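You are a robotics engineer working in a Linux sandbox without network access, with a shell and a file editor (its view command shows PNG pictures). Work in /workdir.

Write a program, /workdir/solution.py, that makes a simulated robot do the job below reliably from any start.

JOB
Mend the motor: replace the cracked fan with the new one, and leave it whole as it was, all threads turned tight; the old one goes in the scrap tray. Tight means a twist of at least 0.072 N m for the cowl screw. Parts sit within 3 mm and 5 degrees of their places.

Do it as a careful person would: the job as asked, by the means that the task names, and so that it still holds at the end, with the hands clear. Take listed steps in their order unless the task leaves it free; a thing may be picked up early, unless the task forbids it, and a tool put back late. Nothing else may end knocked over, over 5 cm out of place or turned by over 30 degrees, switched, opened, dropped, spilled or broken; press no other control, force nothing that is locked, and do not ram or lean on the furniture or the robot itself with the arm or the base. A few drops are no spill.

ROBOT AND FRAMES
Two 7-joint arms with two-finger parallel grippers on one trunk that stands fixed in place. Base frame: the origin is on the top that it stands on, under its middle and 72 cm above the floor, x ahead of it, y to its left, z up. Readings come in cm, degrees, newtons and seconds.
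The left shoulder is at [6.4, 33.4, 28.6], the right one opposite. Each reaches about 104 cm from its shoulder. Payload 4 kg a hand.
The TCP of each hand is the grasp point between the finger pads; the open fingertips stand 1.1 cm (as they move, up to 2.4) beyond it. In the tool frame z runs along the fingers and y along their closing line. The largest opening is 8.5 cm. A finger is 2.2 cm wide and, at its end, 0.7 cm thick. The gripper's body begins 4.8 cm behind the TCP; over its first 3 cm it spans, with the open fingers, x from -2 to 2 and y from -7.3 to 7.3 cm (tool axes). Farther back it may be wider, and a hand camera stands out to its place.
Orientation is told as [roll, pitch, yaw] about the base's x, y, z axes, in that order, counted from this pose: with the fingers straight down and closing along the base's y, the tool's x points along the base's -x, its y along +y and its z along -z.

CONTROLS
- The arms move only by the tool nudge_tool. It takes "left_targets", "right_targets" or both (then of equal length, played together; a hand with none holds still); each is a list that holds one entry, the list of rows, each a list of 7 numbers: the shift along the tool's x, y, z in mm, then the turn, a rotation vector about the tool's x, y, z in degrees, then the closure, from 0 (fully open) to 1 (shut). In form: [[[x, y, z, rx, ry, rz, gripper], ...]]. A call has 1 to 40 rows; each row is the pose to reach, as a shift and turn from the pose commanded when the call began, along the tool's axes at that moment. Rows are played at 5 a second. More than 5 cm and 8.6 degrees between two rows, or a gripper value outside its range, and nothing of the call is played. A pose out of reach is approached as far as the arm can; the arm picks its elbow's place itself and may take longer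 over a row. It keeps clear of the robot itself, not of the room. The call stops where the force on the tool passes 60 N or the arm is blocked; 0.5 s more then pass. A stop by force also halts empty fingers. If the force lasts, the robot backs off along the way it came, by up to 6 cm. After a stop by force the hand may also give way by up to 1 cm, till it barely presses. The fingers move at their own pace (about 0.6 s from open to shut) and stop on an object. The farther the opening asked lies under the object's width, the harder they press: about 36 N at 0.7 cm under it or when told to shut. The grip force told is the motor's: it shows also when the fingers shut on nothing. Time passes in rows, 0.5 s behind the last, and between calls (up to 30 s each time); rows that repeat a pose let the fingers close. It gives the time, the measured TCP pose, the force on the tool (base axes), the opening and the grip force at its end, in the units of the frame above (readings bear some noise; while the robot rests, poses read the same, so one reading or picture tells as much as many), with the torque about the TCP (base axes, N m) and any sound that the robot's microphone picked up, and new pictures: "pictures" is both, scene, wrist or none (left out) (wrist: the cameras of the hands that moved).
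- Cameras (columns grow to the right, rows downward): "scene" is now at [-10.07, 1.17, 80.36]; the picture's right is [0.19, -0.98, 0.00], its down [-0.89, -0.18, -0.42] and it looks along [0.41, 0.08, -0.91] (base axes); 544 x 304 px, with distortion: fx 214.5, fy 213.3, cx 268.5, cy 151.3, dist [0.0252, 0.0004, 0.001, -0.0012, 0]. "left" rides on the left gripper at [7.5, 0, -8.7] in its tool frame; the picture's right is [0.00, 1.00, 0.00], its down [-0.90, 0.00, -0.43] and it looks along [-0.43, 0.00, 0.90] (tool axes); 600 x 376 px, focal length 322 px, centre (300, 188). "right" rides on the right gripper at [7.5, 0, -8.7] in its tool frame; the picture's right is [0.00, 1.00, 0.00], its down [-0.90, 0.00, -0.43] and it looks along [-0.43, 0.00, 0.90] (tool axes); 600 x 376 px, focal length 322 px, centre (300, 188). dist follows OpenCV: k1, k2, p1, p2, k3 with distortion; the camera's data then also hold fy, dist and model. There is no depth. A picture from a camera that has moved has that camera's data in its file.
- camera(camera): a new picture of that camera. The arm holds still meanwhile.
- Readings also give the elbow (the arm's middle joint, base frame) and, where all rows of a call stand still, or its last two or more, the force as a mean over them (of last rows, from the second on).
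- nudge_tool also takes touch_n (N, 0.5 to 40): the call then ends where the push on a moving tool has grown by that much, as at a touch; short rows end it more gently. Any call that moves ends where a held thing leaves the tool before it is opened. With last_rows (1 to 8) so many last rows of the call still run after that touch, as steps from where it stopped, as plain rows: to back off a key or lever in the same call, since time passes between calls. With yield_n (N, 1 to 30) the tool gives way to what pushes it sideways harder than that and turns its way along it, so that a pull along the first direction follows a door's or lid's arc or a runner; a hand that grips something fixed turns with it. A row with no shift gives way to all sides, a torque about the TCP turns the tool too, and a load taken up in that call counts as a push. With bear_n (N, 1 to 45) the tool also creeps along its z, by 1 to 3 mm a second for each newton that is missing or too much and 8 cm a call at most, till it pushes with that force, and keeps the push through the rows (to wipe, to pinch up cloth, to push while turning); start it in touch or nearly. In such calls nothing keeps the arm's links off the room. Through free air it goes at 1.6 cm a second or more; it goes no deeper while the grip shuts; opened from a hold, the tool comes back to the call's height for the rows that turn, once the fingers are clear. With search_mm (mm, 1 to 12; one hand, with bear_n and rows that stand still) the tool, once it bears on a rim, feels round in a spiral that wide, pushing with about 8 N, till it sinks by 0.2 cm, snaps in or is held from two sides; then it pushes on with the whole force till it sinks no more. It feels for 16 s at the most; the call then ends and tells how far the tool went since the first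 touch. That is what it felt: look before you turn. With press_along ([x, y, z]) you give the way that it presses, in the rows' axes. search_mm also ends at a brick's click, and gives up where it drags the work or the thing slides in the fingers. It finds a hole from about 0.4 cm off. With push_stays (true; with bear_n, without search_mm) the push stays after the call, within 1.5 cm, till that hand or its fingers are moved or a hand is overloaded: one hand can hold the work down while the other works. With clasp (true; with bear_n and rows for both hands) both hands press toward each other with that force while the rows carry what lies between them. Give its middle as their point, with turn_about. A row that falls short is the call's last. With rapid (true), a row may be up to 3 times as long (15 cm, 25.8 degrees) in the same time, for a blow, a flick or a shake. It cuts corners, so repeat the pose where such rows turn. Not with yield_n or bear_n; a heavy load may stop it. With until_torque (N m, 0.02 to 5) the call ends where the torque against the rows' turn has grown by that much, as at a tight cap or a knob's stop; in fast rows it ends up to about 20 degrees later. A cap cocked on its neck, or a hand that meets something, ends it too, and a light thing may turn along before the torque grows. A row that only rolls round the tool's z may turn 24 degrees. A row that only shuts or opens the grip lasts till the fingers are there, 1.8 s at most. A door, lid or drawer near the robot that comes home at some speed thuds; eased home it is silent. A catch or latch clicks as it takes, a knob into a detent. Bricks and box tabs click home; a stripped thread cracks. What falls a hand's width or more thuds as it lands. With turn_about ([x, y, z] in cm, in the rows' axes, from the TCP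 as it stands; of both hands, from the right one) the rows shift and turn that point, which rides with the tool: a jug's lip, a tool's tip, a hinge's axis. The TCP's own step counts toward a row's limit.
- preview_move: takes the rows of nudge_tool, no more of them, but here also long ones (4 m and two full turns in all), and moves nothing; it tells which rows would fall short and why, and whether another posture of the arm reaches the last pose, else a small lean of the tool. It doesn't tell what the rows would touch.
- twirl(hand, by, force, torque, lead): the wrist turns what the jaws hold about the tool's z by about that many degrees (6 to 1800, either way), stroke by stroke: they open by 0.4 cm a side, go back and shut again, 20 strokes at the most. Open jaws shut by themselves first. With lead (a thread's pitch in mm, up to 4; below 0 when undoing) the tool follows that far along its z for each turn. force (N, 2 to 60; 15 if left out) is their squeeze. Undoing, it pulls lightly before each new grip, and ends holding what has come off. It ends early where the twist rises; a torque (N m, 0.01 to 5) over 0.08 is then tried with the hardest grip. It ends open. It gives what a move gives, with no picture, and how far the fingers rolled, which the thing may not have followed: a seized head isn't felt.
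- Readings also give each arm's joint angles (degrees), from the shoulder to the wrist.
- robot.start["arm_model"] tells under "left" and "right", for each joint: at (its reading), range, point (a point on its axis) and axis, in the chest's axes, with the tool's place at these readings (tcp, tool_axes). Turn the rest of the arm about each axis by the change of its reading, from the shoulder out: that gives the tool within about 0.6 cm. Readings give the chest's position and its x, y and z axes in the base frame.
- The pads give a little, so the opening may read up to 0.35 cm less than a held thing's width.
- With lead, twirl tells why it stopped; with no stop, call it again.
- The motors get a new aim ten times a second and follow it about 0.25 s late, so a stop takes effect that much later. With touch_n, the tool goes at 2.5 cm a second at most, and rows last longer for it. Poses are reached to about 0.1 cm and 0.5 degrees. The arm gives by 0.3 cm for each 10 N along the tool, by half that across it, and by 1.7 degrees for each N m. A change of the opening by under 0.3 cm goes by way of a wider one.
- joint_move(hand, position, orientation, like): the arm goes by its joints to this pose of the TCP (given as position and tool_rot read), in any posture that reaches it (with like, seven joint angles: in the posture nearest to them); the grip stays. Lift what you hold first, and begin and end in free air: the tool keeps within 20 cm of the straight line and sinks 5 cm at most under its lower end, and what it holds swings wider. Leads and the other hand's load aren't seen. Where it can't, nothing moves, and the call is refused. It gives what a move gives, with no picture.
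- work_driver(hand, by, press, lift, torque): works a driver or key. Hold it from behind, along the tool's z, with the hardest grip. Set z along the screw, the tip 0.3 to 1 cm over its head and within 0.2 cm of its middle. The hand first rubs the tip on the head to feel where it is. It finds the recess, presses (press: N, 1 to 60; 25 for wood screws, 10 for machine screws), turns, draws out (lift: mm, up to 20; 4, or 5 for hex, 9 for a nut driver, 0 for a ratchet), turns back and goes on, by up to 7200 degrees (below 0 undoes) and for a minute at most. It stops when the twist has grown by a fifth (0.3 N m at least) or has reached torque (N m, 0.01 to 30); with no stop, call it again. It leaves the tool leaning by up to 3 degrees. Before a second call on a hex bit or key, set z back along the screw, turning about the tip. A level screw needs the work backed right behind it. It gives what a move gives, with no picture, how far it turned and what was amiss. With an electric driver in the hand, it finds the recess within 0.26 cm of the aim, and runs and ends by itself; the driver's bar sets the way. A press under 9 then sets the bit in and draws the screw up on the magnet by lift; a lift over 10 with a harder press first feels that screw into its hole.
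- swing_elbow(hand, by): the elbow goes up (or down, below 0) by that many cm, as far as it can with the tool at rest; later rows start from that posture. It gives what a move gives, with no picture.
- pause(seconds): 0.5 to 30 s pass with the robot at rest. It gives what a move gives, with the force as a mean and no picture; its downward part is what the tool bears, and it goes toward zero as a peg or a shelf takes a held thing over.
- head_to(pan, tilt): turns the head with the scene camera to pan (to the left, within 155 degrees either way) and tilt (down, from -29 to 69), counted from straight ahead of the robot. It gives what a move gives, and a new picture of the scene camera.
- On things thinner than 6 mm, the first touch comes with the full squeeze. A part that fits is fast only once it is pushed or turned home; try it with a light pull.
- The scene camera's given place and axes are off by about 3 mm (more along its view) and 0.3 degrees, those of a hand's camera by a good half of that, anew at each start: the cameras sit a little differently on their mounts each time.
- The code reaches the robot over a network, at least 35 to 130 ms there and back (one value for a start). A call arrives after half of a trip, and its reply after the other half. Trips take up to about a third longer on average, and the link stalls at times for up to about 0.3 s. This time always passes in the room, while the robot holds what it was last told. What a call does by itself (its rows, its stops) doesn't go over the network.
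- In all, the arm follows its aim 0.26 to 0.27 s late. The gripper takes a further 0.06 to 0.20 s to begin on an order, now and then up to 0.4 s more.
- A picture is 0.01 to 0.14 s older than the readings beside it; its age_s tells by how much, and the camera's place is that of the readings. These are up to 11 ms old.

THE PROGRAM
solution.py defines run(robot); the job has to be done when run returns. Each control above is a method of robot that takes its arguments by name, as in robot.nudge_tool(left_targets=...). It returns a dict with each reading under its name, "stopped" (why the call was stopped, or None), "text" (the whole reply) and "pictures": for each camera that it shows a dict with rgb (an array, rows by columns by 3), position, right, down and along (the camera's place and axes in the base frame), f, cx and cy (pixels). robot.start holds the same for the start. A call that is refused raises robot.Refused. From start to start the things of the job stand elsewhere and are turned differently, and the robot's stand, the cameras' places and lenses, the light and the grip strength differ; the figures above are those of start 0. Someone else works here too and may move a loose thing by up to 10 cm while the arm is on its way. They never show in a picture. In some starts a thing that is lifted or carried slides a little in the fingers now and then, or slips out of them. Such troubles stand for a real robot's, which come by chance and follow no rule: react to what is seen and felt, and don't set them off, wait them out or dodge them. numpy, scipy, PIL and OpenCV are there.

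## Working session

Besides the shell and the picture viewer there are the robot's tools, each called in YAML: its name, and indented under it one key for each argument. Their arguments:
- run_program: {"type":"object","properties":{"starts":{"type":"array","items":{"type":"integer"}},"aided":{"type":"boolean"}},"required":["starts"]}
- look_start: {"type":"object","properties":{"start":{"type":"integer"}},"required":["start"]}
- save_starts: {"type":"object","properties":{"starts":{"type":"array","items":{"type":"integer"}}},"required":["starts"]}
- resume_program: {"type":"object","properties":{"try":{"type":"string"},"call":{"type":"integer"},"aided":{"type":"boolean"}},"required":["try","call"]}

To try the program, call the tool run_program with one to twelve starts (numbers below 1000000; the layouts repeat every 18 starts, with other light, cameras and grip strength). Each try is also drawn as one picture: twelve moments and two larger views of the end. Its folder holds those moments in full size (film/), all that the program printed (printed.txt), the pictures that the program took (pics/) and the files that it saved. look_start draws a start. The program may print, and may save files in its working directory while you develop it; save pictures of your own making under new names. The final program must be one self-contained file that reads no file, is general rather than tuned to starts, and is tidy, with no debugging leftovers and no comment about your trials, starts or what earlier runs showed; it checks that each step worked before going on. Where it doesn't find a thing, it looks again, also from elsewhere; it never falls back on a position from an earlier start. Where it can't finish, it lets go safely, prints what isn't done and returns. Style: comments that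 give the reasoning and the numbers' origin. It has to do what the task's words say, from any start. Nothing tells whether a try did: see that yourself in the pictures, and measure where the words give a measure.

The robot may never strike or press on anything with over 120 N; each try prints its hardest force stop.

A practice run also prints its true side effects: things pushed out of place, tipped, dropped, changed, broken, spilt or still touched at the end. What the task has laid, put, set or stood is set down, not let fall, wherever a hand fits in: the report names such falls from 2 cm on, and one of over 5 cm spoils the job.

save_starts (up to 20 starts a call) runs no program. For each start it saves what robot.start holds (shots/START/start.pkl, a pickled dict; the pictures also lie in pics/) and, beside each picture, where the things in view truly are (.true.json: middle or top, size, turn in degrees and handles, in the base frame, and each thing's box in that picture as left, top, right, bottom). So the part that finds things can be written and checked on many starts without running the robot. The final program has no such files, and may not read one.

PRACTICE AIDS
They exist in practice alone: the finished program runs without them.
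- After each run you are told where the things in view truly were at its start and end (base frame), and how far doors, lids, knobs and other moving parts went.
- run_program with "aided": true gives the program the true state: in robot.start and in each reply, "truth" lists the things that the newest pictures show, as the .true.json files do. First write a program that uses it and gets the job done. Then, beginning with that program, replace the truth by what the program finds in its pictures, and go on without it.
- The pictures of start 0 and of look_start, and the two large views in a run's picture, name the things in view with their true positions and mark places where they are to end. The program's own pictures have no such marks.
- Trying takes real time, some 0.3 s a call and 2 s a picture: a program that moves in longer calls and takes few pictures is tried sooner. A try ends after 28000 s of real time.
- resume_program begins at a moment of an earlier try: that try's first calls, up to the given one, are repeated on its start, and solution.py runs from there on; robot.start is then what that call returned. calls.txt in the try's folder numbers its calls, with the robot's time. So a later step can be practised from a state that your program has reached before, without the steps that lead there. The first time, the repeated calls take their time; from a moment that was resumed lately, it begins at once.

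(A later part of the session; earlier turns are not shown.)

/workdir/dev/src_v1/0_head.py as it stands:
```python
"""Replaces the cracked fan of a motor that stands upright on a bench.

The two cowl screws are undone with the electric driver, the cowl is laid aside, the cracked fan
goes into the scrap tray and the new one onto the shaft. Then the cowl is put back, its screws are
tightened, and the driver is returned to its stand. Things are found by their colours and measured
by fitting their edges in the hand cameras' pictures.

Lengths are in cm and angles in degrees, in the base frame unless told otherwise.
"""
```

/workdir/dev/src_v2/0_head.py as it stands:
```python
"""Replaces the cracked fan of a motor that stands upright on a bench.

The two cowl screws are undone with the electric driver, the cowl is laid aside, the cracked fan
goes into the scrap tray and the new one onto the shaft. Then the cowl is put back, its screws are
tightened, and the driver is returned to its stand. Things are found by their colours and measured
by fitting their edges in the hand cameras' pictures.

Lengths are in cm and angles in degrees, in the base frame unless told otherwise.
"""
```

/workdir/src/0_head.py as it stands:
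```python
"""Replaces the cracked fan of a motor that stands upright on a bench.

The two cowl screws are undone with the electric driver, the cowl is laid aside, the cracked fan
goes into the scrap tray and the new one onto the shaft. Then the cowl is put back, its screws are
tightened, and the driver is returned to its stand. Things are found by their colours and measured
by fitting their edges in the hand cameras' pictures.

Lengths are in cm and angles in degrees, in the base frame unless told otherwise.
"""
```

```bash
cd /workdir; sed -n 1,420p src/e_job.py
```

```text
# ---------------------------------------------------------------------- finding and handling

STEEP = 25.0    # the hand leans with a part up to this; beyond, it would need too much room


def is_home(pose, seat, turn=4.0):
    """Whether a part sits where it belongs. The job allows 0.3 cm and 5 degrees."""
    miss = seat.inverse() @ pose
    return np.linalg.norm(miss.p) < 0.3 and miss.tilt < 4 and abs(wrap(miss.heading, 180)) < turn


class Workplace:
    """The robot at its bench: what it knows of the things there, and how it handles them."""

    def __init__(self, robot):
        self.robot, self.readings = robot, robot.start
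        self.arms = [Arm(self, 'left'), Arm(self, 'right')]
        self.trunk = np.array(robot.start['chest position'])
        self.bench = Bench()
        self.pictures = []
        self.where = {}         # kind: its pose as last seen or left
        self.dropped = set()    # the kinds that lie as they fell
        self.making_way = False

    def call(self, control, **arguments):
        reply = getattr(self.robot, control)(**arguments)
        if 'left_position' in reply:
            self.readings = reply
        return reply

    @property
    def motor(self):
        return self.where[MOTOR]

    @property
    def peg(self):
        """Where the cowl's foot is when it hangs over the top of the standing driver."""
        return self.where[DRIVER]([0, 0, DRIVER.height - COWL_DEPTH])

    def note(self, kind, pose):
        self.where[kind] = pose
        self.bench.things[kind.name] = (pose.p, kind.radius, pose.p[2] + kind.height)

    def other(self, arm):
        return self.arms[arm is self.arms[0]]

    # Choosing hands and headings.

    def pillars(self):
        """Trunk and shoulders, with the distance that a passing hand and its camera keep."""
        return [(self.trunk, 16.0)] + [(arm.shoulder, 16.0) for arm in self.arms]

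    def discomfort(self, arm, poses):
        """How awkward poses of about one height are: for the last joint, for the reach, and for
        the room that the camera and the gripper's sides have."""
        heights, z = self.bench.heights(), poses[0].p[2]
        lens_room, side_room = self.bench.room(heights > z + CAMERA_UP - 1), self.bench.room(heights > z + 3)
        costs = []
        for pose in poses:
            cost = (arm.twist(pose) / 100) ** 4 + max(0, 2.0 - arm.slack(pose)) + pose.tilt / 8
            lens, sides = pose([CAMERA_OUT - 2, 0, 0]), pose([[0, 5, 0], [0, -5, 0]])
            for centre, _ in self.pillars():
                cost += max(0, 13.0 - apart(lens, centre)) + max(0, 14.0 - apart(pose.p, centre))
            cost += max(0, 7.0 - lens_room[self.bench.index(lens)])
            costs.append(cost + max(0, 4.0 - side_room[self.bench.index(sides)].min()))
        return np.array(costs)

    def best(self, arm, poses):
        return poses[self.discomfort(arm, poses).argmin()]

    def easiest(self, arm, p):
        return self.best(arm, [arm.leaning(p, heading) for heading in range(0, 360, 15)])

    def hand_for(self, *places, fine=True):
        """The arm that is most at ease at all these places of the TCP. Fine work goes to the one
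        whose camera is calibrated, unless that is much worse off."""
        def cost(arm):
            total = -(3.0 if fine else 0.6) * arm.calibrated
            for p in places:
                total += self.discomfort(arm, [self.easiest(arm, p)])[0]
                # Reaching past the trunk brings the forearm close to it.
                total += max(0, 12.0 - apart(np.linspace(arm.shoulder, p, 30), self.trunk).min())
            return total
        return min(self.arms, key=cost)

    def make_way(self, worker, line):
        """Moves the other arm aside if it is near the worker's way, best to where it is out of the
        way of all the work. The wall is at the bench's back, so the hand isn't parked that way, nor
        does it pass close by its shoulder, which would swing the elbow out."""
        idle = self.other(worker)

        def distance(p, places):
            lanes = np.linspace(worker.shoulder, places, 10).reshape(-1, 3)
            return apart(np.linspace(idle.shoulder, p, 7)[3:, None], lanes).min()
        now = idle.pose.p
        # Two hands with their cameras need 21 cm between them; 26 leaves a margin.
        if self.making_way or distance(now, line) > 26:
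            return
        work = np.vstack([line] + [place for place, _, _ in self.bench.things.values()])
        back = self.bench.back(self.where[MOTOR].p if MOTOR in self.where else line[-1])
        places = [np.r_[(idle.shoulder + 27 * direction(a))[:2], 42.0] for a in range(-150, 151, 10)]
        places = [p for p in places if (p - idle.shoulder) @ back < 3 and apart(p, self.trunk) > 22
                  and abs(idle.bearing(p) - idle.bearing(now)) < 125
                  and all(apart(np.linspace(now, p, 20), thing).min() > min(gap, apart(now, thing) - 1)
                          for thing, gap in ((self.trunk, 19), (worker.pose.p, 24)))]
        place = max(places, default=now, key=lambda p: min(distance(p, line), 30) + 0.5 * min(distance(p, work), 34)
                    - 0.03 * apart(p, now))
        if distance(place, line) > distance(now, line) + 2:
            self.making_way = True
            try:
                idle.travel(hanging(place, idle.bearing(place)))
            finally:
                self.making_way = False

    # Looking.

    def look(self, arm):
        picture = Picture(self.call('camera', camera=arm.name)['pictures'][arm.name], arm)
        self.pictures.append(picture)
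        if not arm.load:
            self.bench.add(picture)
        return picture

    def look_round(self):
        """Three pictures of the head's camera, which together cover the bench."""
        pictures = [Picture(self.call('head_to', pan=pan, tilt=65)['pictures']['scene']) for pan in (60, -60, 0)]
        for picture in pictures:
            self.bench.add(picture)
        return pictures

    def look_down(self, arm, place, height, twist=None):
        """A picture from above place, with the hand turned as is easiest or by about twist. What
        the hand holds hides the picture's lower part, so a laden hand stands back by 4 cm."""
        p = np.r_[place[:2], max(height, arm.clearance([place])[0])]
        turns = np.arange(0, 360, 15) if twist is None else twist + np.arange(-30, 31, 15)
        pose = self.best(arm, [arm.leaning(p, arm.bearing(p) + turn) for turn in turns])
        if arm.load:
            pose = arm.leaning(pose([-4, 0, 0]), pose.heading)
        try:
            arm.travel(pose)
        except (Short, self.robot.Refused):
            pass    # the view from where the hand got to may do as well
        return self.look(arm)

    def within_reach(self, arm, p):
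        return arm.slack(arm.leaning(p, 0)) >= 1.0 and apart(p, arm.shoulder) > 12 and apart(p, self.trunk) > 10

    def outlooks(self, arms, last):
        """Pictures to search in, from ever more places: the newest ones, a hand's from high over
        where the thing was last, turned three ways, the head's, and a hand's from round about."""
        def from_above(place, twist=None):
            able = [arm for arm in arms if self.within_reach(arm, place + 40 * UP)]
            able.sort(key=lambda arm: apart(place, arm.shoulder))
            return [self.look_down(arm, place, 40.0, twist) for arm in able[:1]]
        yield self.pictures[-3:]
        for twist in (0, 110, -110):
            yield from_above(last, twist)
        yield self.look_round()
        places = self.bench.cells[::20, ::20][self.bench.room(~self.bench.bare)[::20, ::20] > 3]
        for place in sorted(places, key=lambda p: apart(p, last))[:5]:
            yield from_above(place)

    def locate(self, kind, arm=None):
        """Looks closely at the likeliest places till the thing is found. A part that has fallen
        may turn its back on the camera, so that is looked at from three sides."""
        arms, tried = [arm] if arm else self.arms, []
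        height = max(kind.height + 20, 28 if kind is TRAY or kind in self.dropped else 0)
        last = (self.where.get(kind) or self.where.get(MOTOR) or self.arms[0].pose).p * [1, 1, 0]
        looks = kind.looks[:2] if kind in self.dropped else kind.looks
        within = 35 if kind.seat and kind in self.where else 90

        def guesses():
            if kind in self.where:
                yield last
            for pictures in self.outlooks(arms, last):
                found = [spot for picture in pictures for spot in spots(picture, looks, last, within)]
                found = [p for _, p in sorted(found, key=lambda spot: -spot[0])
                         if any(self.within_reach(hand, p + height * UP) for hand in arms)]
                yield from [p for p in found if all(apart(p, q) > 5 for q in tried)][:1]
        for place in guesses():
            tried.append(place)
            hand = arm or self.hand_for(np.r_[place[:2], kind.height], fine=False)
            for twist in (0, 110, -110) if kind in self.dropped else (None,):
                pose = self.sight(kind, self.look_down(hand, place, height, twist), place, 14)
                if pose:
                    return self.note(kind, pose)
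        if not kind.seat or kind in self.dropped:
            raise Trouble(f'the {kind.name} is nowhere to be seen')
        self.dropped.add(kind)      # it may have been knocked over
        return self.locate(kind, arm)

    def sight(self, kind, picture, near, within):
        """The thing's pose if the picture shows it near there: on the motor, on the driver or
        on the bench."""
        if kind is COWL and apart(near, self.peg) < 3:
            pose = kind.fitted(picture, [standing(self.peg, 0)], 1.0, (0.5, 0.5, 0.3, 3, 3, 10))
            if pose:
                return pose
        if kind.seat and apart(near, self.motor.p) < 5:
            pose, seat = kind.on_motor(picture, self.motor), self.motor.shifted(UP * kind.seat)
            if pose:
                # The seat is known better than one picture can tell it.
                return standing(seat.p, pose.heading) if is_home(pose, seat, 10) else pose
        return (kind.fallen if kind in self.dropped else kind.find)(picture, near, within)

    def calibrate(self, arm):
        """Fits the motor's place and the error of the camera's mount together. An error of the
        mount turns with the hand while the motor stays, and two heights tell a shift from a
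        tilt, so six views give both to about 0.03 cm."""
        motor = self.motor
        pictures = []
        for height, twist in ((45, 0), (45, 120), (31, 120), (31, 0), (31, -120), (45, -120)):
            arm.travel(arm.leaning(motor.p + UP * height, arm.bearing(motor.p) + twist))
            pictures.append(self.look(arm))
        # A first fit that knows nothing of the mount is a few pixels off in the other views.
        seen = [MOTOR.best_fit(picture, [motor], 1.0, MOTOR.give)[0].p for picture in pictures]
        motor = standing(np.median(seen, 0) * [1, 1, 0], motor.heading)

        def placed(change):
            return [picture.given @ picture.given.changed(change[:6]).inverse() @ motor.changed(change[6:])
                    for picture in pictures]
        # The mount is off by about 0.17 cm and 0.17 degrees.
        change, share = MOTOR.shape.fit(pictures, placed, np.array([0.17] * 6 + [1, 1, 0, 0, 0, 3]))
        if share < MOTOR.least:
            raise Trouble("the motor can't be measured")
        arm.mount, arm.calibrated = change[:6], True
        self.note(MOTOR, motor.changed(change[6:]))

    # Taking and setting down.

    def grasps(self, arm, kind):
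        """The hand's poses for holding the thing. The fingers close along the driver's bar and
        along the cowl's ears, so that the camera sees a pad, or both screws."""
        thing = self.where[kind]
        p = thing([0, 0, kind.grip_height])
        if thing.tilt > STEEP:
            # An upright hand takes the hub or knob with a corner of its pads (2.2 cm wide).
            out = angle_of(thing.R[:, 2])
            p = thing([0, 0, kind.grip_height - FINGER_DEPTH]) + UP * FINGER_DEPTH + 1.1 * direction(out)
            return [arm.leaning(p, out + turn) for turn in (0, 180)]
        headings = thing.heading + np.array({COWL: (90, 270), DRIVER: (0, 180)}.get(kind, range(0, 360, 18)))
        poses = [hanging(p, heading, thing.lean) for heading in headings]
        return poses if arm.slack(poses[0]) >= 1.0 else [arm.leaning(p, heading) for heading in headings]

    def approach(self, arm, kind):
        """Goes to 5 cm over the thing until a picture from there shows it just as expected, as
        it may have been moved meanwhile. Returns the pose for holding it."""
        above = UP * (max(kind.height - kind.grip_height, 0) + 5.0)
        for _ in range(6):
            planned = self.best(arm, self.grasps(arm, kind))
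            arm.closure = 1 - kind.opening / WIDEST
            arm.travel(planned.shifted(above))
            expected, picture = self.where[kind], self.look(arm)
            if kind in self.dropped:
                # It was measured just now, and from here it may show only its edge.
                seen = kind.fitted(picture, [expected], 0.8, FREE) or expected
            else:
                seen = self.sight(kind, picture, expected.p, 8)
            if not seen:
                self.locate(kind, arm)
                continue
            self.note(kind, seen)
            grasp = min(self.grasps(arm, kind), key=lambda pose: abs(wrap(pose.heading - planned.heading)))
            if apart(grasp.p, planned.p) < 1.0 and abs(wrap(grasp.heading - planned.heading)) < 10:
                arm.settle(grasp.shifted(above), within=0.1)
                return grasp
        raise Trouble(f"the {kind.name} doesn't stay where it is seen")

    def grip(self, arm, kind):
        for _ in range(4):
            grasp = self.approach(arm, kind)
            touched = arm.feel(grasp.p - arm.pose.p, 8.0, 0.5)
            # A touch at the very end only means that the thing lies a little higher than measured.
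            if np.linalg.norm(grasp.p - arm.pose.p) < 0.8:
                arm.settle(arm.pose.shifted(UP * 0.3) if touched else grasp)
                if abs(arm.shut() - kind.width) < 0.4:
                    arm.load, arm.grip = kind, arm.pose.inverse() @ self.where[kind]
                    return
            arm.open_to(kind.opening + 1.0)
            arm.rise(6.0, 2.0)
            self.locate(kind, arm)
        raise Trouble(f"the {kind.name} can't be gripped")

    def take(self, arm, kind):
        """Grips the thing and lifts it clear of what it stood on or in. Returns a picture of it."""
        for _ in range(3):
            self.grip(arm, kind)
            thing, grasp = self.where[kind], arm.pose
            # Nothing here weighs over 3 N, so 12 N mean that it is still fastened.
            if arm.feel(thing.R[:, 2] * 2.0, 12.0, 0.4):
                arm.move(grasp, stride=0.3)
                self.release(arm, thing)
                raise Stuck(f"the {kind.name} doesn't come off")
            self.bench.forget(kind.name)
            self.dropped.discard(kind)
            arm.move(arm.pose.shifted(thing.R[:, 2] * 8.0 if kind is DRIVER else UP * 3.0), stride=2.0)
            picture = self.check_grip(arm)
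            if thing.tilt <= STEEP:
                return picture
            self.put_aside(arm)     # there it lies flat and can be taken properly
        raise Trouble(f"the {kind.name} doesn't lie flat")

    def check_grip(self, arm):
        """Measures where the load is in the fingers now, as it may have slid."""
        picture = self.look(arm)
        arm.grip = arm.load.held(picture, arm.pose, arm.grip) or arm.grip
        return picture

    def release(self, arm, pose):
        kind = arm.load
        arm.open_to(kind.opening)
        self.note(kind, pose)
        arm.rise(9.0 if kind is DRIVER else 6.0)

    def holding(self, arm, place, headings):
        """The easiest way to have the load upright at place: the load's pose."""
        hand = self.best(arm, [standing(place, heading) @ arm.grip.inverse() for heading in headings])
        return hand @ arm.grip

    def bring(self, arm, pose, above):
        """Carries the load to so many cm over pose, and makes sure of its place in the hand."""
        arm.travel(pose.shifted(UP * above) @ arm.grip.inverse())
        return self.check_grip(arm)

    def aim(self, arm, pose, above, within=0.06):
        arm.settle(pose.shifted(UP * above) @ arm.grip.inverse(), arm.grip.p, within)

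    def over(self, arm, place, above):
        """Brings the load to so many cm over place. Returns the pose in which it will touch down
        there, and a picture. It is upright, unless the hand would have to lean too far for that,
        or has to lean at the end of its reach; then it lands on its rim."""
        hand = self.holding(arm, place, range(0, 360, 15)) @ arm.grip.inverse()
        if hand.tilt > STEEP or arm.slack(hand) < 1.0:
            hand = self.easiest(arm, place + UP * arm.load.grip_height)
        pose = hand @ arm.grip
        pose = Pose(place + UP * arm.load.radius * np.sin(np.radians(pose.tilt)), pose.R)
        return pose, self.bring(arm, pose, above)

    def set_down(self, arm, pose, above):
        """Lowers the load, which has been brought so many cm over pose, till it stands there. If
        it meets something before, it is kept. Returns whether it was set down."""
        self.aim(arm, pose, above)
        if not arm.feel(-UP * (above - 1.0), 4.0, 0.5):
            arm.feel(-UP * 2.0, 4.0)
        reached = arm.pose @ arm.grip
        if reached.p[2] > pose.p[2] + 2.0:     # a part that has swung in the fingers touches up to so much sooner
            arm.rise(above, 2.0)
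            return False
        self.release(arm, standing(reached.p * [1, 1, 0], reached.heading))
        return True

    def put_aside(self, arm):
        for _ in range(3):
            spot = self.free_spot(arm)
            if self.set_down(arm, self.over(arm, spot, 2.5)[0], 2.5):
                return
            self.bench.bare[apart(self.bench.cells, spot) < 5] = False
        raise Trouble('there is no free place on the bench')

    def insert(self, arm, seat, above):
        """Lowers the load, which has been brought so many cm over its seat, till it is home. Where
        it is held up, the hand feels round for the way in, or else measures and aims anew."""
        kind = arm.load

        def short():
            return arm.pose(arm.grip.p)[2] - seat.p[2]
        for _ in range(4):
            self.aim(arm, seat, above)
            arm.feel(-UP * (above + 0.5), 4.0)
            if short() > 0.25:
                # Feeling round would sweep the cowl's loose screws over. The driver runs from a
                # push of 7 N on, its own 3 N included.
                if kind is not COWL:
                    arm.bear(3.0 if kind is DRIVER else 6.0, 5, search_mm=3)
                arm.feel(-UP * (short() + 0.5), 4.0)
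            if short() <= 0.35:
                return self.release(arm, seat)
            arm.rise(above - short(), 0.5)
            self.check_grip(arm)
        raise Trouble(f"the {kind.name} doesn't go home")

    def free_spot(self, arm):
        """A bare place near the motor where the arm is at ease, with room for the cowl (6.8 cm
        from its middle to its ears' ends) and for the hand over it."""
        bench = self.bench
        heights = bench.heights()
        room, tall = bench.room(~bench.bare | (heights > 0)), bench.room(heights > 10)
        reach = apart(bench.cells, arm.shoulder)
        score = 5 * np.minimum(room, 8.5) + 1.5 * np.minimum(tall, 11) - 0.3 * apart(bench.cells, self.motor.p)
        score -= 20 * np.maximum(7.3 - room, 0)
        score -= 0.3 * np.maximum(np.abs(arm.bearing(bench.cells)) - 100, 0)
        score -= 3 * (np.maximum(25 - reach, 0) + np.maximum(reach - 62, 0))
        score -= 3 * np.maximum(19 - apart(bench.cells, self.trunk), 0)
        score -= 3 * np.maximum(22 - apart(bench.cells, self.other(arm).shoulder), 0)
        return bench.cells[np.unravel_index(score.argmax(), score.shape)]

    def after_slip(self, arm):
        """The load has left the fingers. It is looked for under the place where that was noticed."""
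        kind, fallen = arm.load, arm.pose @ arm.grip
        print(f'The {kind.name} slipped out of the fingers; picking it up again.')
        self.release(arm, standing(fallen.p * [1, 1, 0], fallen.heading))
        self.dropped.add(kind)
        self.locate(kind, arm)


# ------------------------------------------------------------------------------------- the job

class Job(Workplace):
    """The screws are only undone till they are free. They stay in the cowl's ears and travel with
    it, so they can't get lost and are back over their holes when the cowl is."""

    def __init__(self, robot):
        super().__init__(robot)
        self.stand = None       # the driver's pose in its stand
        self.loose = set()      # the sides (1 and -1 along the ears) whose screws are undone

    def survey(self):
        self.pictures = [Picture(self.robot.start['pictures']['scene'])]
```

```bash
cd /workdir; sed -n 420,900p src/e_job.py
```

```text
        self.pictures = [Picture(self.robot.start['pictures']['scene'])]
        self.bench.add(self.pictures[0])
        self.pictures += self.look_round()[:2]
        self.locate(MOTOR)
        for side in (1, -1):    # the terminal box is on one of these sides
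            self.bench.things[f'box {side}'] = (self.motor([0, 7 * side, 0]), 5.0, 13.0)
        driver = max((spot for picture in self.pictures for spot in spots(picture, DRIVER.looks, self.motor.p, 60)),
                     key=lambda spot: spot[0], default=(0, self.motor.p))[1]
        self.calibrate(self.hand_for(self.motor.p + UP * 17, driver + UP * 19))
        # Nothing is taken apart before all that is needed has been seen.
        calibration_views = self.pictures[-6:]
        for kind in (DRIVER, NEW_FAN, TRAY):
            views = sorted(calibration_views, key=lambda picture: -max(
                [score for score, _ in spots(picture, kind.looks, self.motor.p, 60)], default=0))
            pose = next(filter(None, (kind.find(picture, self.motor.p, 60) for picture in views)), None)
            if pose:
                self.note(kind, pose)
            else:
                self.locate(kind)
        for kind in (COWL, OLD_FAN):
            self.note(kind, self.motor.shifted(UP * kind.seat))

    # The driver.

    def take_driver(self):
        screws = self.motor([[SCREW_OUT, 0, 32], [-SCREW_OUT, 0, 32]])
        arm = self.hand_for(self.where[DRIVER]([0, 0, DRIVER.grip_height]), *screws)
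        picture = self.take(arm, DRIVER)
        driver = self.where[DRIVER]
        # It goes back turned as it was at first. Under the cowl it may have turned a little.
        turned = wrap(driver.heading - self.stand.heading, 180) if self.stand else 0
        self.find_stand(picture, driver([0, 0, STAND_TOP - DRIVER.foot]), driver.heading - turned)
        return arm, picture

    def find_stand(self, picture, near, heading):
        """The stand's hole leaves the bit only 0.15 cm of play, so it is measured whenever the
        bit hangs over it."""
        hole, share = STAND_HOLE.place(picture, [Pose(near * [1, 1, 0])], 25, (1, 1, 0, 0, 0, 0))
        self.stand = standing((hole.p if share > 0.7 else near * [1, 1, 0]) + UP * DRIVER.foot, heading)
        self.bench.things['stand'] = (self.stand.p, 6.2, STAND_TOP)

    def stow_driver(self, arm):
        # From 10 cm up the bit doesn't hide the hole.
        self.find_stand(self.bring(arm, self.stand, 10.0), self.stand.p, self.stand.heading)
        self.insert(arm, self.stand, STAND_TOP + 0.2)
        seen = DRIVER.find(self.look(arm), self.stand.p, 2)
        if not seen:
            raise Trouble("the driver doesn't stand in its stand")
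        self.note(DRIVER, seen)

    def set_way(self, arm, picture, inward):
        """The hand that holds the driver can't reach its bar, and the other hand has no room
        there. So the bar's end is pushed against the end of a lug, which is as high as the bar
        when the bit's tip is 1.8 cm over the bench."""
        for _ in range(5):
            seen = way_bar(picture, arm.pose @ arm.grip)
            if not seen:
                arm.rise(4.0)       # for another background
                picture = self.check_grip(arm)
                continue
            drives_in, end = seen
            if drives_in == inward:
                return
            # The bar sticks out to 3.2 cm from the axis and has 1 cm to go; it starts 0.8 cm off.
            outward = [side * self.motor.R[:, 0] for side in (1, -1)]
            starts = [standing(self.motor.p + out * (LUG_END + 4.0) + UP * 1.8, angle_of(-out * end) - 90)
                      for out in outward]
            choice = self.discomfort(arm, [start @ arm.grip.inverse() for start in starts]).argmin()
            self.bring(arm, starts[choice], 1.5)
            self.aim(arm, starts[choice], 0.0)
            arm.feel(-outward[choice] * 1.9, 9.0)
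            arm.move(starts[choice].shifted(UP * 0.5) @ arm.grip.inverse())
            picture = self.check_grip(arm)
        raise Trouble("the driver's way bar doesn't go over")

    def tip_height(self, arm):
        return arm.pose(arm.grip.p)[2]

    def onto_screw(self, arm, side, top):
        """Sets the bit into the screw's recess with a push too light to start the driver. The
        bit finds the recess from 0.26 cm off."""
        pose = self.holding(arm, self.motor([side * SCREW_OUT, 0, top]), self.motor.heading + np.arange(0, 360, 30))
        self.bring(arm, pose, 3.6)
        self.aim(arm, pose, 0.6)
        arm.bear(6.0, 5)

    def off_screw(self, arm):
        arm.bear(1.0, 3)
        arm.rise(1.0, 0.25)
        arm.rise(4.0)

    def undo(self, arm, side):
        """A push of 12 N runs the driver. The screw rises by 0.4 cm and then turns on the spot."""
        start = None
        for _ in range(3):
            self.onto_screw(arm, side, SCREW_TOP)
            arm.bear(12.0, 3)
            start = min(start or np.inf, self.tip_height(arm))
            arm.bear(12.0, 30)
            height = self.tip_height(arm)
            self.off_screw(arm)
            if height > min(start + 0.25, SCREW_TOP + 0.3):
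                return self.loose.add(side)
        raise Trouble("a cowl screw doesn't come undone")

    def tighten(self, arm, side):
        """Runs the screw in till the twist is 0.15 N m, twice the 0.072 asked, and stops before
        the bit cams out. Only rows that turn are watched for a twist, so they roll a little.
        A second run, which has to stop at once, and the head's height prove that it is tight.
        Returns False if there is no screw."""
        for _ in range(3):
            self.onto_screw(arm, side, SCREW_TOP + 0.5)
            # A loose screw stands 0.4 cm proud. In an empty hole the running bit would jam.
            if side in self.loose and self.tip_height(arm) < SCREW_TOP + 0.15:
                self.off_screw(arm)
                return False
            self.loose.discard(side)
            stops = [arm.bear(12.0, rows, 0.2, until_torque=0.15)['stopped'] for rows in (40, 20)]
            tight = 'torque' in (stops[1] or '') and -0.5 < self.tip_height(arm) - SCREW_TOP < 0.15
            self.off_screw(arm)
            if tight:
                return True
        raise Trouble("a cowl screw doesn't get tight")

    # The steps. Each can be begun anew after a slip.

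    def loosen_screws(self):
        arm, picture = self.take_driver()
        self.set_way(arm, picture, inward=False)
        for side in (1, -1):
            self.undo(arm, side)
        self.stow_driver(arm)

    def remove_cowl(self):
        arm = self.hand_for(self.where[COWL]([0, 0, COWL.grip_height]), self.peg + UP * COWL.grip_height)
        try:
            picture = self.take(arm, COWL)
        except Stuck:
            self.loosen_screws()
            picture = self.take(arm, COWL)
        self.right_screws(arm, picture)
        self.hang_up(arm)

    def hang_up(self, arm):
        """On the bench the cowl would push its screws up out of the ears, and they might topple.
        Over the top of the standing driver it hangs like a hat, with the screws free. A push of
        4 N would start the driver, so the last rows are very short."""
        pose = self.holding(arm, self.peg, range(0, 360, 15))
        self.bring(arm, pose, COWL_DEPTH + 1.4)
        self.aim(arm, pose, COWL_DEPTH + 1.4)
        if arm.feel(-UP * (COWL_DEPTH + 1.0), 3.0, 0.4) or not arm.feel(-UP * 0.8, 1.0, 0.04):
            arm.rise(6.0, 2.0)      # the driver's top isn't where it was seen
            return self.put_aside(arm)
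        self.release(arm, arm.pose @ arm.grip)
        if not self.sight(COWL, self.look(arm), self.peg, 3):
            self.dropped.add(COWL)
            self.locate(COWL, arm)

    def scrap_old_fan(self):
        above = TRAY_HEIGHT + 1.5
        for _ in range(3):
            arm = self.hand_for(self.where[OLD_FAN]([0, 0, 4]), self.where[TRAY].p + UP * 4, fine=False)
            self.take(arm, OLD_FAN)
            for _ in range(3):
                pose, picture = self.over(arm, self.where[TRAY].p * [1, 1, 0] + UP * TRAY_FLOOR, above)
                # The tray may have been moved meanwhile. Its walls leave the fan 2.4 cm of play.
                _, share = TRAY.shape.place(picture, [self.where[TRAY]], 12, TRAY.give)
                if share > 0.4 and self.set_down(arm, pose, above):
                    break
                self.locate(TRAY, arm)
            else:
                raise Trouble("the cracked fan doesn't go into the tray")
            if any(score > 0.3 for score, _ in spots(self.look(arm), FAN_IN_TRAY, self.where[OLD_FAN].p, 4)):
                return
        raise Trouble("the cracked fan isn't seen in the tray")

    def right_screws(self, arm, picture):
        """If the cowl has stood on the bench, a screw may have toppled and jammed in its ear.
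        Rocking the lifted cowl lets it slide back in."""
        for _ in range(3):
            if screws_stand(picture, arm.pose @ arm.grip, hanging_free=True):
                return
            level = arm.pose
            arm.move(*[level @ Pose(R=rotation(12 * direction(a))) for a in range(0, 360, 90)], level)
            picture = self.check_grip(arm)

    def start_screws(self, arm, picture, seat, above):
        """Lowers the cowl till its hanging screws stand in their threads, and returns how high
        over its seat it is then. They find the threads only from within 0.2 cm. They may hang that
        far off in the ears, and a long move may end that far off too. So the screws are aimed, not
        the cowl, and anew after each short step while they touch down, 0.65 cm before the cowl."""
        goal = seat.shifted(-screws_offset(picture, arm.pose @ arm.grip))
        self.aim(arm, goal, above)
        if arm.feel(-UP * (above - 1.2), 4.0, 0.3):
            return above
        for above in (0.95, 0.8, 0.65, 0.5):
            self.aim(arm, goal, above, within=0.04)
        return above

    def mount(self, kind, above):
        """Puts a part on the motor, either way round, from so many cm over its seat."""
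        # The fan has more play on its shaft than the job allows, so its turn is checked closely.
        for attempt, turn in enumerate((2.5, 2.5, 3.5, 4.5)):
            arm = self.hand_for(self.motor.p + UP * 17, self.where[kind]([0, 0, kind.grip_height]))
            picture = self.take(arm, kind)
            if kind is COWL:
                self.right_screws(arm, picture)
            seat = self.holding(arm, self.motor.p + UP * kind.seat, self.motor.heading + np.array([0, 180]))
            picture = self.bring(arm, seat, above)
            self.insert(arm, seat, self.start_screws(arm, picture, seat, above) if kind is COWL else above)
            picture = self.look(arm)
            seen = self.sight(kind, picture, seat.p, 8)
            # If the screws look wrong time and again, tightening them will tell.
            if seen and is_home(seen, seat, turn):
                if kind is not COWL or attempt >= 2 or screws_stand(picture, seen, hanging_free=False):
                    return
            self.note(kind, seen or seat)
        raise Trouble(f"the {kind.name} doesn't sit right")

    def fit_new_fan(self):
        self.mount(NEW_FAN, 2.7)    # 0.5 cm over the shaft's end

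    def refit_cowl(self):
        self.mount(COWL, 3.8)       # the screws' tips pass over the fan's hub

    def tighten_screws(self):
        arm, picture = self.take_driver()
        self.set_way(arm, picture, inward=True)
        there = [self.tighten(arm, side) for side in (1, -1)]
        self.set_way(arm, self.check_grip(arm), inward=False)      # as it was found
        self.stow_driver(arm)
        if not all(there):
            raise Trouble('a cowl screw is missing')
        seen = self.sight(COWL, self.look_down(arm, self.motor.p, 28.0), self.motor.p, 5)
        if not (seen and is_home(seen, self.motor.shifted(UP * COWL.seat))):
            raise Trouble("the cowl doesn't sit right")

    def persist(self, step):
        """Begins a step anew after each slip, and once after any other trouble."""
        second_chance = True
        for _ in range(6):
            try:
                return step()
            except Slipped as slip:
                self.after_slip(slip.arm)
            except (Trouble, self.robot.Refused) as trouble:
                if not second_chance:
                    raise
                print(f'Trying again, as {trouble}.')
                second_chance = False
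                self.let_go()
        raise Trouble('the part keeps slipping out of the fingers')

    def let_go(self):
        """Puts away what a hand still holds. Failing that, it is let go where it touches down."""
        for arm in self.arms:
            try:
                if arm.load:
                    arm.follow([arm.pose.shifted(UP * 5)], 1.0)
                    (self.stow_driver if arm.load is DRIVER else self.put_aside)(arm)
            except (Trouble, Slipped, self.robot.Refused):
                if arm.load:
                    kind, grip = arm.load, arm.grip
                    arm.load = None
                    arm.feel(-UP * (arm.pose(grip.p)[2] + 0.5), 4.0, 0.5)
                    self.note(kind, arm.pose @ grip)
                    self.dropped.add(kind)
                    arm.open_to(kind.opening)
            arm.follow([arm.pose.shifted(UP * np.clip(35 - arm.pose.p[2], 0, 12))], 2.0)
```

```bash
cd /workdir; cat dev/mk.sh dev/mkinj.sh dev/inject.py dev/log.py dev/ed.py dev/base.py dev/pk.py dev/odd.py; ls runs | tail -40
```

```text
#!/bin/bash
cd /workdir
cat src/0_head.py src/a_geometry.py src/b_picture.py src/c_vision.py src/d_arm.py src/e_job.py src/f_run.py > solution.py
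[ "$1" = final ] || cat dev/log.py >> solution.py
python3 -c "
import ast,sys
ast.parse(open('solution.py').read())
import importlib.util as u
s=u.spec_from_file_location('solution','solution.py'); m=u.module_from_spec(s); s.loader.exec_module(m); print('ok')"
python3 -m pyflakes solution.py 2>/dev/null | head
wc -l solution.py
#!/bin/bash
cd /workdir; dev/mk.sh; echo "DROPS = $1" >> solution.py; cat dev/inject.py >> solution.py

# dev only: lets a carried part go at a random moment, to practise the recovery
_nudge = Arm.nudge
LEFT = dict(DROPS); RNG = []
def nudge(self, rows, **options):
    if not RNG: RNG.append(np.random.default_rng(int(self.robot.start['pictures']['scene']['rgb'].sum())))
    kind = self.load
    if kind and LEFT.get(kind.name, 0) > 0 and 'bear_n' not in options and len(rows) > 2:
        p = 1 / 16 if any(f.name == 'travel' for f in traceback.extract_stack()) else 1 / 200
        hit = np.flatnonzero(RNG[0].random(len(rows)) < p)
        if len(hit):
            k = hit[0]; LEFT[kind.name] -= 1
            wide = 1 - (kind.width + 1.2) / WIDEST
            rr = [[float(x) for x in r] + [1.0 if i < k else wide] for i, r in enumerate(list(rows[:k + 2]) + [rows[:k + 2][-1]] * 2)]
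            self.job.call('nudge_tool', **{f'{self.name}_targets': [rr]})
            print('DROP', kind.name, 'from', self.pose(self.grip.p).round(1), 'rel motor', self.job.motor.inverse()(self.pose(self.grip.p)).round(1))
            return _nudge(self, [np.zeros(6)] * 3)
    return _nudge(self, rows, **options)
Arm.nudge = nudge
_as = Workplace.after_slip
def after_slip(self, arm):
    kind = arm.load
    try: _as(self, arm)
    finally:
        n = {'cowl': 'fan cowl', 'driver': 'electric cross screwdriver'}.get(kind.name, kind.name); t = self.T.get(n)
        last = [t for t in self.readings.get('truth', []) if t['name'] == 'cowl screw' and kind is COWL]
        print('  TRUE', t and (t['centre'], t.get('tilt')), '| est', self.where[kind]([0, 0, kind.height / 2]).round(1), round(self.where[kind].tilt), [(s['centre'], s.get('tilt')) for s in last])
Workplace.after_slip = after_slip


import pickle, traceback, time
np.set_printoptions(precision=2, suppress=True, linewidth=200)
def _f(pose): return 'None' if pose is None else '%s h%.1f l%s' % (pose.p, pose.heading, pose.lean[:2])
def _wrap(cls, name, text):
    inner = getattr(cls, name)
    def outer(self, *a, **k):
        t = time.process_time()
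        r = inner(self, *a, **k)
        s = text(self, r, *a, **k)
        if s: print('    ' + s + (' (%.1fs)' % (time.process_time() - t) if time.process_time() - t > 1.5 else ''))
        return r
    setattr(cls, name, outer)
_Job = Job
class Job(_Job):
    n = 0; T = {}
    def call(self, control, **a):
        r = _Job.call(self, control, **a)
        for t in r.get('truth', []): self.T[t['name']] = t
        if control in ('camera', 'head_to'):
            cam = a.get('camera', 'scene'); self.n += 1
            arm = {x.name: x for x in self.arms}.get(cam)
            tag = '<'.join(f.name for f in traceback.extract_stack()[::-1] if f.name not in ('call', 'look', 'outer', 'run', 'persist', '<module>', '_run') and 'solution' in f.filename)[:60]
            pickle.dump(dict(tag=tag, cam=cam, data=r['pictures'][cam], truth=r.get('truth'), T=dict(self.T), mount=None if arm is None else arm.mount,
                             read={k: v for k, v in self.readings.items() if k not in ('pictures', 'truth', 'text')},
                             where={k.name: (v.p, v.R) for k, v in self.where.items()}, load=arm and arm.load and arm.load.name,
                             grip=None if arm is None or arm.grip is None else (arm.grip.p, arm.grip.R)), open('p%03d.pkl' % self.n, 'wb'))
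            print('%3d %3.0fs %s %s' % (self.n, self.readings['time_s'], cam[0], tag), *([arm.pose.p.round(1), 'q', arm.read('joint angles').round().astype(int)] if arm else []))
        if control == 'joint_move': print('    straightened', a['hand'], np.round(r[a['hand'] + '_joint angles']))
        if control == 'swing_elbow': print('    elbow up', np.round(r[a['hand'] + '_joint angles']))
        if r.get('stopped'):
            arm = self.arms['right_targets' in a]
            print('    stop:', r['stopped'][:90], arm.pose.p, arm.read('contact_force'))
        odd = [l[:200] for l in r.get('text', '').split('\n') if any(w in l for w in ('reach', 'short', 'sound', 'heard', 'felt', 'search'))]
        if odd: print('    !!', control, odd)
        return r
SH = []
def _sh():
    s = ' #' + ','.join('%.2f' % x for x in SH[-3:]); SH.clear(); return s
_wrap(Kind, 'best_fit', lambda s, r, *a: SH.append(r[1]))
_wrap(Shape, 'place', lambda s, r, p, poses, reach, spread, *a: SH.append(r[1]) if tuple(spread) == (0.3, 0.2, 0.3, 1, 3, 3) else None)
_wrap(Kind, 'fitted', lambda s, r, p, poses, leeway, give: 'peg %s' % _f(r) + _sh() if s is COWL and give[3] == 3 else None)
_wrap(Kind, 'find', lambda s, r, p, near, within: 'find %s near %s: %s' % (s.name, np.round(near[:2], 1), _f(r)) + _sh())
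_wrap(Kind, 'fallen', lambda s, r, p, near, within: 'fallen %s near %s: %s' % (s.name, np.round(near[:2], 1), _f(r)) + ' #%.2f' % max(SH, default=0) + _sh()[:0])
_wrap(Shape, 'place', lambda s, r, p, poses, reach, *a: 'tray check %.2f' % r[1] if s is TRAY.shape and reach == 12 and len(poses) == 1 else None)
_wrap(Kind, 'on_motor', lambda s, r, p, m: 'on_motor %s: %s' % (s.name, _f(r and m.inverse() @ r)) + _sh())
_wrap(Kind, 'held', lambda s, r, p, h, g: 'held %s: %s' % (s.name, _f(r and g.inverse() @ r)) + _sh())
_wrap(Workplace, 'calibrate', lambda s, r, arm: 'calibrated %s mount %s motor %s' % (arm.name, arm.mount, _f(s.motor)))
_wrap(Workplace, 'free_spot', lambda s, r, arm: 'free spot %s' % r)
_wrap(_Job, 'find_stand', lambda s, r, *a: 'stand %s' % _f(s.motor.inverse() @ s.stand))
_wrap(Arm, 'bear', lambda s, r, n, rows, *a, **k: 'bear %s x%d tip %s' % (n, rows, s.job.motor.inverse()(s.pose(s.grip.p))) if n > 1 else None)
_wrap(Arm, 'shut', lambda s, r: 'shut %.2f' % r)
_wb = way_bar
def way_bar(p, d):
    r = _wb(p, d); print('    way', r); return r
_ss = screws_stand
def screws_stand(*a, **k):
    r = _ss(*a, **k); print('    screws stand', r or None); return r
_persist = _Job.persist
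def persist(self, step):
    print('==', step.__name__)
    try: return _persist(self, step)
    except Exception:
        print(traceback.format_exc()[-900:]); print(self.readings['text'][-700:])
        for a in self.arms: self.look(a)
        raise
    finally:
        h = self.bench.heights(); cv2.imwrite('map_%s.png' % step.__name__, np.hstack([self.bench.bare * 255, h * 9]).astype(np.uint8))
_Job.persist = persist
_run = run
def run(robot):
    import io, contextlib, sys
    buf = io.StringIO()
    class Tee:
        def write(s, x): buf.write(x); f.write(x); f.flush()
        def flush(s): pass
    with open('log.txt', 'w') as f, contextlib.redirect_stdout(Tee()):
        try: _run(robot)
        except Exception: print(traceback.format_exc()[-1200:])
    L = buf.getvalue().strip().split('\n')
    print('\n'.join([l[:200] for l in L[:-1] if any(w in l for w in ('slipped out of the fingers;', 'Stopped', 'Trying', 'DROP', 'TRUE', 'FAILED', 'TAKEN'))] + [L[-1][:200]]))
_so = screws_offset
def screws_offset(*a, **k):
    r = _so(*a, **k); print('    screws offset', r); return r
def sub(p, old, new):
    s=open(p).read(); assert s.count(old)==1,(p,old,s.count(old)); open(p,'w').write(s.replace(old,new))
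def between(p,a,b,new):
    s=open(p).read(); i=s.index(a); j=s.index(b,i); open(p,'w').write(s[:i]+new+s[j:])
A,B,C,D,E,F=('/workdir/src/%s.py'%n for n in ('a_geometry','b_picture','c_vision','d_arm','e_job','f_run'))
import sys,os,pickle,glob
sys.path.insert(0,'/workdir/dev')
from pk import *
for f in ('a_geometry','b_picture','c_vision'):
    p=f'/workdir/src/{f}.py'
    if os.path.exists(p): exec(compile(open(p).read(),p,'exec'))
np.set_printoptions(precision=3,suppress=True,linewidth=200)
RUNS=['019_start7','019_start14','019_start11']+['020_start%d'%i for i in (1,2,3,4,7,8,10,11,12)]
class FakeArm:
    def __init__(s,mount=None,width=8.5): s.mount=np.zeros(6) if mount is None else mount; s.width=width
    def read(s,k): return s.width
def pic_of(d,mount=None): return Picture(d['data'],FakeArm(mount,d['read'][d['cam']+'_width']) if d['cam']!='scene' else None)
def tool(d,cam=None):
    cam=cam or d['cam']; r=d['read']
    return Pose(r[cam+'_position'],Rotation.from_euler('xyz',r[cam+'_tool_rot'],degrees=True).as_matrix()@np.diag([-1.,1,-1]))
def zoom(d,x,y,w,h,s,pts=None,g=0.75,interp=cv2.INTER_CUBIC):
    im=bgr(d,g); M=np.array([[s,0,-(x-w/2)*s],[0,s,-(y-h/2)*s]],float)
    out=cv2.warpAffine(im,M,(int(w*s),int(h*s)),flags=interp)
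    for col,P in (pts or []):
        for p in np.reshape(P,(-1,2)):
            q=M@np.r_[p,1]
            if abs(q).max()<1e4: cv2.circle(out,(int(q[0]*16),int(q[1]*16)),16,col,-1,cv2.LINE_AA,4)
    return label(out,d['file']+' '+d['tag'])
def sample_(img,px):
    sh=px.shape[:-1]; m=px.reshape(-1,1,2).astype(np.float32)
    out=np.concatenate([cv2.remap(img,m[i:i+30000],None,cv2.INTER_LINEAR,borderMode=cv2.BORDER_REPLICATE) for i in range(0,len(m),30000)])
    return out.reshape(sh+img.shape[2:])
CAL=pickle.load(open('/workdir/dev/cal.pkl','rb'))
def rect(pic,pose,z,half,n=600,plane='z'):
    a=np.linspace(-half,half,n); X,Y=np.meshgrid(a,-a)
    P=np.stack([X,Y,0*X+z],-1) if plane=='z' else np.stack([0*X+z[0],X,Y+z[1]],-1)
    return sample_(pic.rgb,pic.project(pose(P)))
def show(im,half,t='',g=0.6):
    im=np.ascontiguousarray((255*(np.clip(im,0,255)[:,:,::-1]/255)**g).astype(np.uint8)); n=len(im)
    for k in range(-int(half),int(half)+1):
        c=int(round((k+half)/(2*half)*(n-1))); cv2.line(im,(c,n//2-4),(c,n//2+4),(0,0,255),1); cv2.line(im,(n//2-4,c),(n//2+4,c),(0,0,255),1)
    return label(im,t)
import pickle,glob,sys,cv2,numpy as np
def load(run,tag=None):
    out=[]
    for f in sorted(glob.glob(f'/workdir/runs/{run}/p[0-9]*.pkl')):
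        d=pickle.load(open(f,'rb')); d['file']=f.split('/')[-2].replace('_start','s')+'/'+f[-7:-4]
        if tag is None or d['tag'].startswith(tag): out.append(d)
    return out
def sheet(ims,cols,out='/workdir/v/a.png'):
    ims=list(ims)
    while len(ims)%cols: ims.append(ims[0]*0)
    cv2.imwrite(out,np.vstack([np.hstack(ims[i:i+cols]) for i in range(0,len(ims),cols)]))
def bgr(d,g=0.75): return np.ascontiguousarray((255*(d['data']['rgb'][:,:,::-1]/255.)**g).astype(np.uint8))
def label(im,t): cv2.putText(im,t,(3,12),0,0.42,(0,255,255),1); return im
if __name__=='__main__':
    ds=load(sys.argv[1]); sc=float(sys.argv[2]); cols=int(sys.argv[3])
    if len(sys.argv)>4:
        ids=[int(x) for x in sys.argv[4].split(',')]; ds=[d for d in ds if int(d['file'][-3:]) in ids]
    sheet([label(cv2.resize(bgr(d),(int(600*sc),int(376*sc)),interpolation=cv2.INTER_AREA),d['file'][-3:]+' '+d['tag']) for d in ds],cols)
import sys,re,glob
for f in sorted(glob.glob(f'/workdir/runs/{sys.argv[1]}_start*/log.txt'),key=lambda f:int(re.findall(r'start(\d+)',f)[0])):
    out=[]; last=''; step=''; n=0
    for l in open(f):
        l=l.rstrip()
        if l.startswith('=='): step=l[3:9]
        m=re.match(r' *(\d+) +(\d+)s (\w) (\S*)',l)
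        if m and not l.startswith('    '): last=m.group(1)+m.group(3); 
        m=re.match(r'    held (.*): \[(.*?)\] h(\S+) l\[(.*?)\]',l)
        if m:
            p=[float(x) for x in m.group(2).split()]; a=[float(x) for x in m.group(4).split()]+[float(m.group(3))]
            if max(map(abs,p))>0.3 or max(map(abs,a))>2.5: out.append(f'{last} held {m.group(1)} {p} {a}')
        elif 'None' in l and (step!='survey' or 'motor' in l): out.append(last+' '+l.strip()[:50])
        elif 'swing_elbow' in l: pass
        elif 'slipped' in l or 'Stopped' in l or 'Trying' in l: out.append(last+' '+l[:70])
        elif '!!' in l and 'click' not in l: out.append(last+' '+l.strip()[3:190])
        elif 'stop:' in l and 'as much as was asked' not in l and 'torque grew' not in l: out.append(last+' '+l.strip()[:150])
        elif 'straightened' in l: out.append(last+' str')
        elif re.match(r'    bear (3|6).0 x5',l):
            t=[float(x) for x in l.split('[')[1].split(']')[0].split()]; n+=1
            if abs(abs(t[0])-5.8)>0.22 or abs(t[1])>0.22 or n>4: out.append(last+' '+l.strip())
        elif 'on_motor' in l:
            m=re.search(r'\[(.*?)\] h(\S+) l\[(.*?)\]',l); p=[float(x) for x in m.group(1).split()]
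            if abs((float(m.group(2))+90)%180-90)>2 or max(map(abs,p[:2]))>0.2: out.append(last+' '+l.strip())
    print(f.split('/')[-2][4:],'|',' | '.join(out))
039_start26
040_start26
041_start26
042_start55
042_start56
042_start57
042_start58
042_start59
042_start60
042_start61
042_start62
042_start63
042_start64
042_start65
042_start66
043_start61
043_start67
043_start68
043_start69
043_start70
043_start71
043_start73
043_start74
043_start75
043_start76
043_start77
043_start78
044_start200
044_start201
044_start202
044_start203
044_start204
044_start205
044_start206
044_start207
044_start208
044_start209
044_start210
044_start211
045_start210
```

```bash
cd /workdir; cp -r src dev/src_v3; dev/mk.sh final; grep -n "refit_cowl" -A70 runs/044_start210/log.txt | cut -c1-190 | head -120
```

```text
ok
1525 solution.py
123:== refit_cowl
124: 43 434s l approach<grip<take<mount<refit_cowl [-7.8 23.5 30.5] q [131 -19  -8 121  -3  78  11]
125-    peg [-7.83 23.73 19.64] h120.2 l[-1.12 -1.26] #0.62
126-    shut 2.82
127: 44 444s l check_grip<take<mount<refit_cowl [-8.  23.8 30.7] q [133 -19 -10 121  -2  78   7]
128-    held cowl: [-0.   -0.01 -0.06] h-0.0 l[-0.09 -0.32] #0.72
129-    screws stand True
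130: 45 453s l check_grip<bring<mount<refit_cowl [16.4  9.  22.3] q [  71    0    4  124    0   57 -112]
131-    held cowl: [-0.03  0.05 -0.03] h0.4 l[1.15 0.06] #0.69
132-    screws offset [-0.04 -0.05 -0.  ]
133-    stop: stopped in row 5 (left hand): the force on the tool changed by as much as was asked; the c [16.42  9.29 18.68] [ 0.5  0.2 -0.2]
134: 46 477s l mount<refit_cowl [16.5  9.3 24.6] q [  69   -3    4  121   -1   61 -110]
135-    on_motor cowl: [-0.04  0.07 12.4 ] h0.5 l[ 1.21 -0.12] #0.60
136-    screws stand None
137: 47 479s l approach<grip<take<mount<refit_cowl [16.2  9.2 23.4] q [  69   -1    3  122    0   59 -112]
138-    on_motor cowl: [-0.06  0.03 12.39] h0.4 l[ 0.66 -0.13] #0.64
139-    shut 2.82
140-    stop: stopped in row 5 (left hand): the force on the tool changed by as much as was asked; the c [16.25  9.25 18.9 ] [ 0.1  0.3 -1.1]
141-Trying again, as the cowl doesn't come off.
142: 48 498s l approach<grip<take<mount<refit_cowl [16.4  9.1 23.4] q [  65   -1   -1  122    0   59 -111]
143-    on_motor cowl: [ 0.04  0.09 12.38] h0.1 l[ 1.06 -0.07] #0.62
144-    shut 2.81
145-    stop: stopped in row 5 (left hand): the force on the tool changed by as much as was asked; the c [16.29  9.28 19.  ] [ 0.1  0.1 -0.2]
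146-Traceback (most recent call last):
147-  File "solution.py", line 1588, in persist
148-    try: return _persist(self, step)
149-                ~~~~~~~~^^^^^^^^^^^^
150-  File "solution.py", line 1480, in persist
151-    return step()
152:  File "solution.py", line 1461, in refit_cowl
153-    self.mount(COWL, 3.8)       # the screws' tips pass over the fan's hub
154-    ~~~~~~~~~~^^^^^^^^^^^
155-  File "solution.py", line 1442, in mount
156-    picture = self.take(arm, kind)
157-  File "solution.py", line 1113, in take
158-    raise Stuck(f"the {kind.name} doesn't come off")
159-<run_path>.Stuck: the cowl doesn't come off
160-
161-4, -0.1, -134.3]
162-left_contact_force: [0.0, 0.2, -0.2]
163-left_moment: [0.03, -0.01, 0.03]
164-left_width: 4.63
165-left_grasp_force: 0.1
166-left_joint angles: [64.0, -2.0, -2.1, 120.7, -0.3, 61.6, -111.6]
167-left_elbow: [6.06, 34.54, 70.39]
168-right_position: [23.36, -53.77, 41.93]
169-right_tool_rot: [-0.2, -0.1, 130.0]
170-right_contact_force: [0.2, 0.4, -0.4]
171-right_moment: [0.02, -0.02, -0.02]
172-right_width: 8.53
173-right_grasp_force: 0.1
174-right_joint angles: [-10.7, -8.2, 33.3, 92.2, 4.3, 94.7, -6.0]
175-right_elbow: [0.2, -32.52, 69.98]
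176-left joints allow a turn about the tool's z of: [280.0, -60.0]
177-chest position: [0.0, 0.01, 28.59]
178-chest axes: [[1.0, 0.0, 0.0], [0.0, 1.0, 0.0], [0.0, 0.0, 1.0]]
179-head pan, tilt: [-0.1, 65.1]
180- 49 509s l  [16.2  9.2 24.6] q [  64   -2   -2  121    0   62 -112]
181- 50 509s r  [ 23.4 -53.8  41.9] q [-11  -8  33  92   4  95  -6]
182-Stopped: the cowl doesn't come off. Not done: put the cowl back; tighten the cowl screws and put the driver back
```

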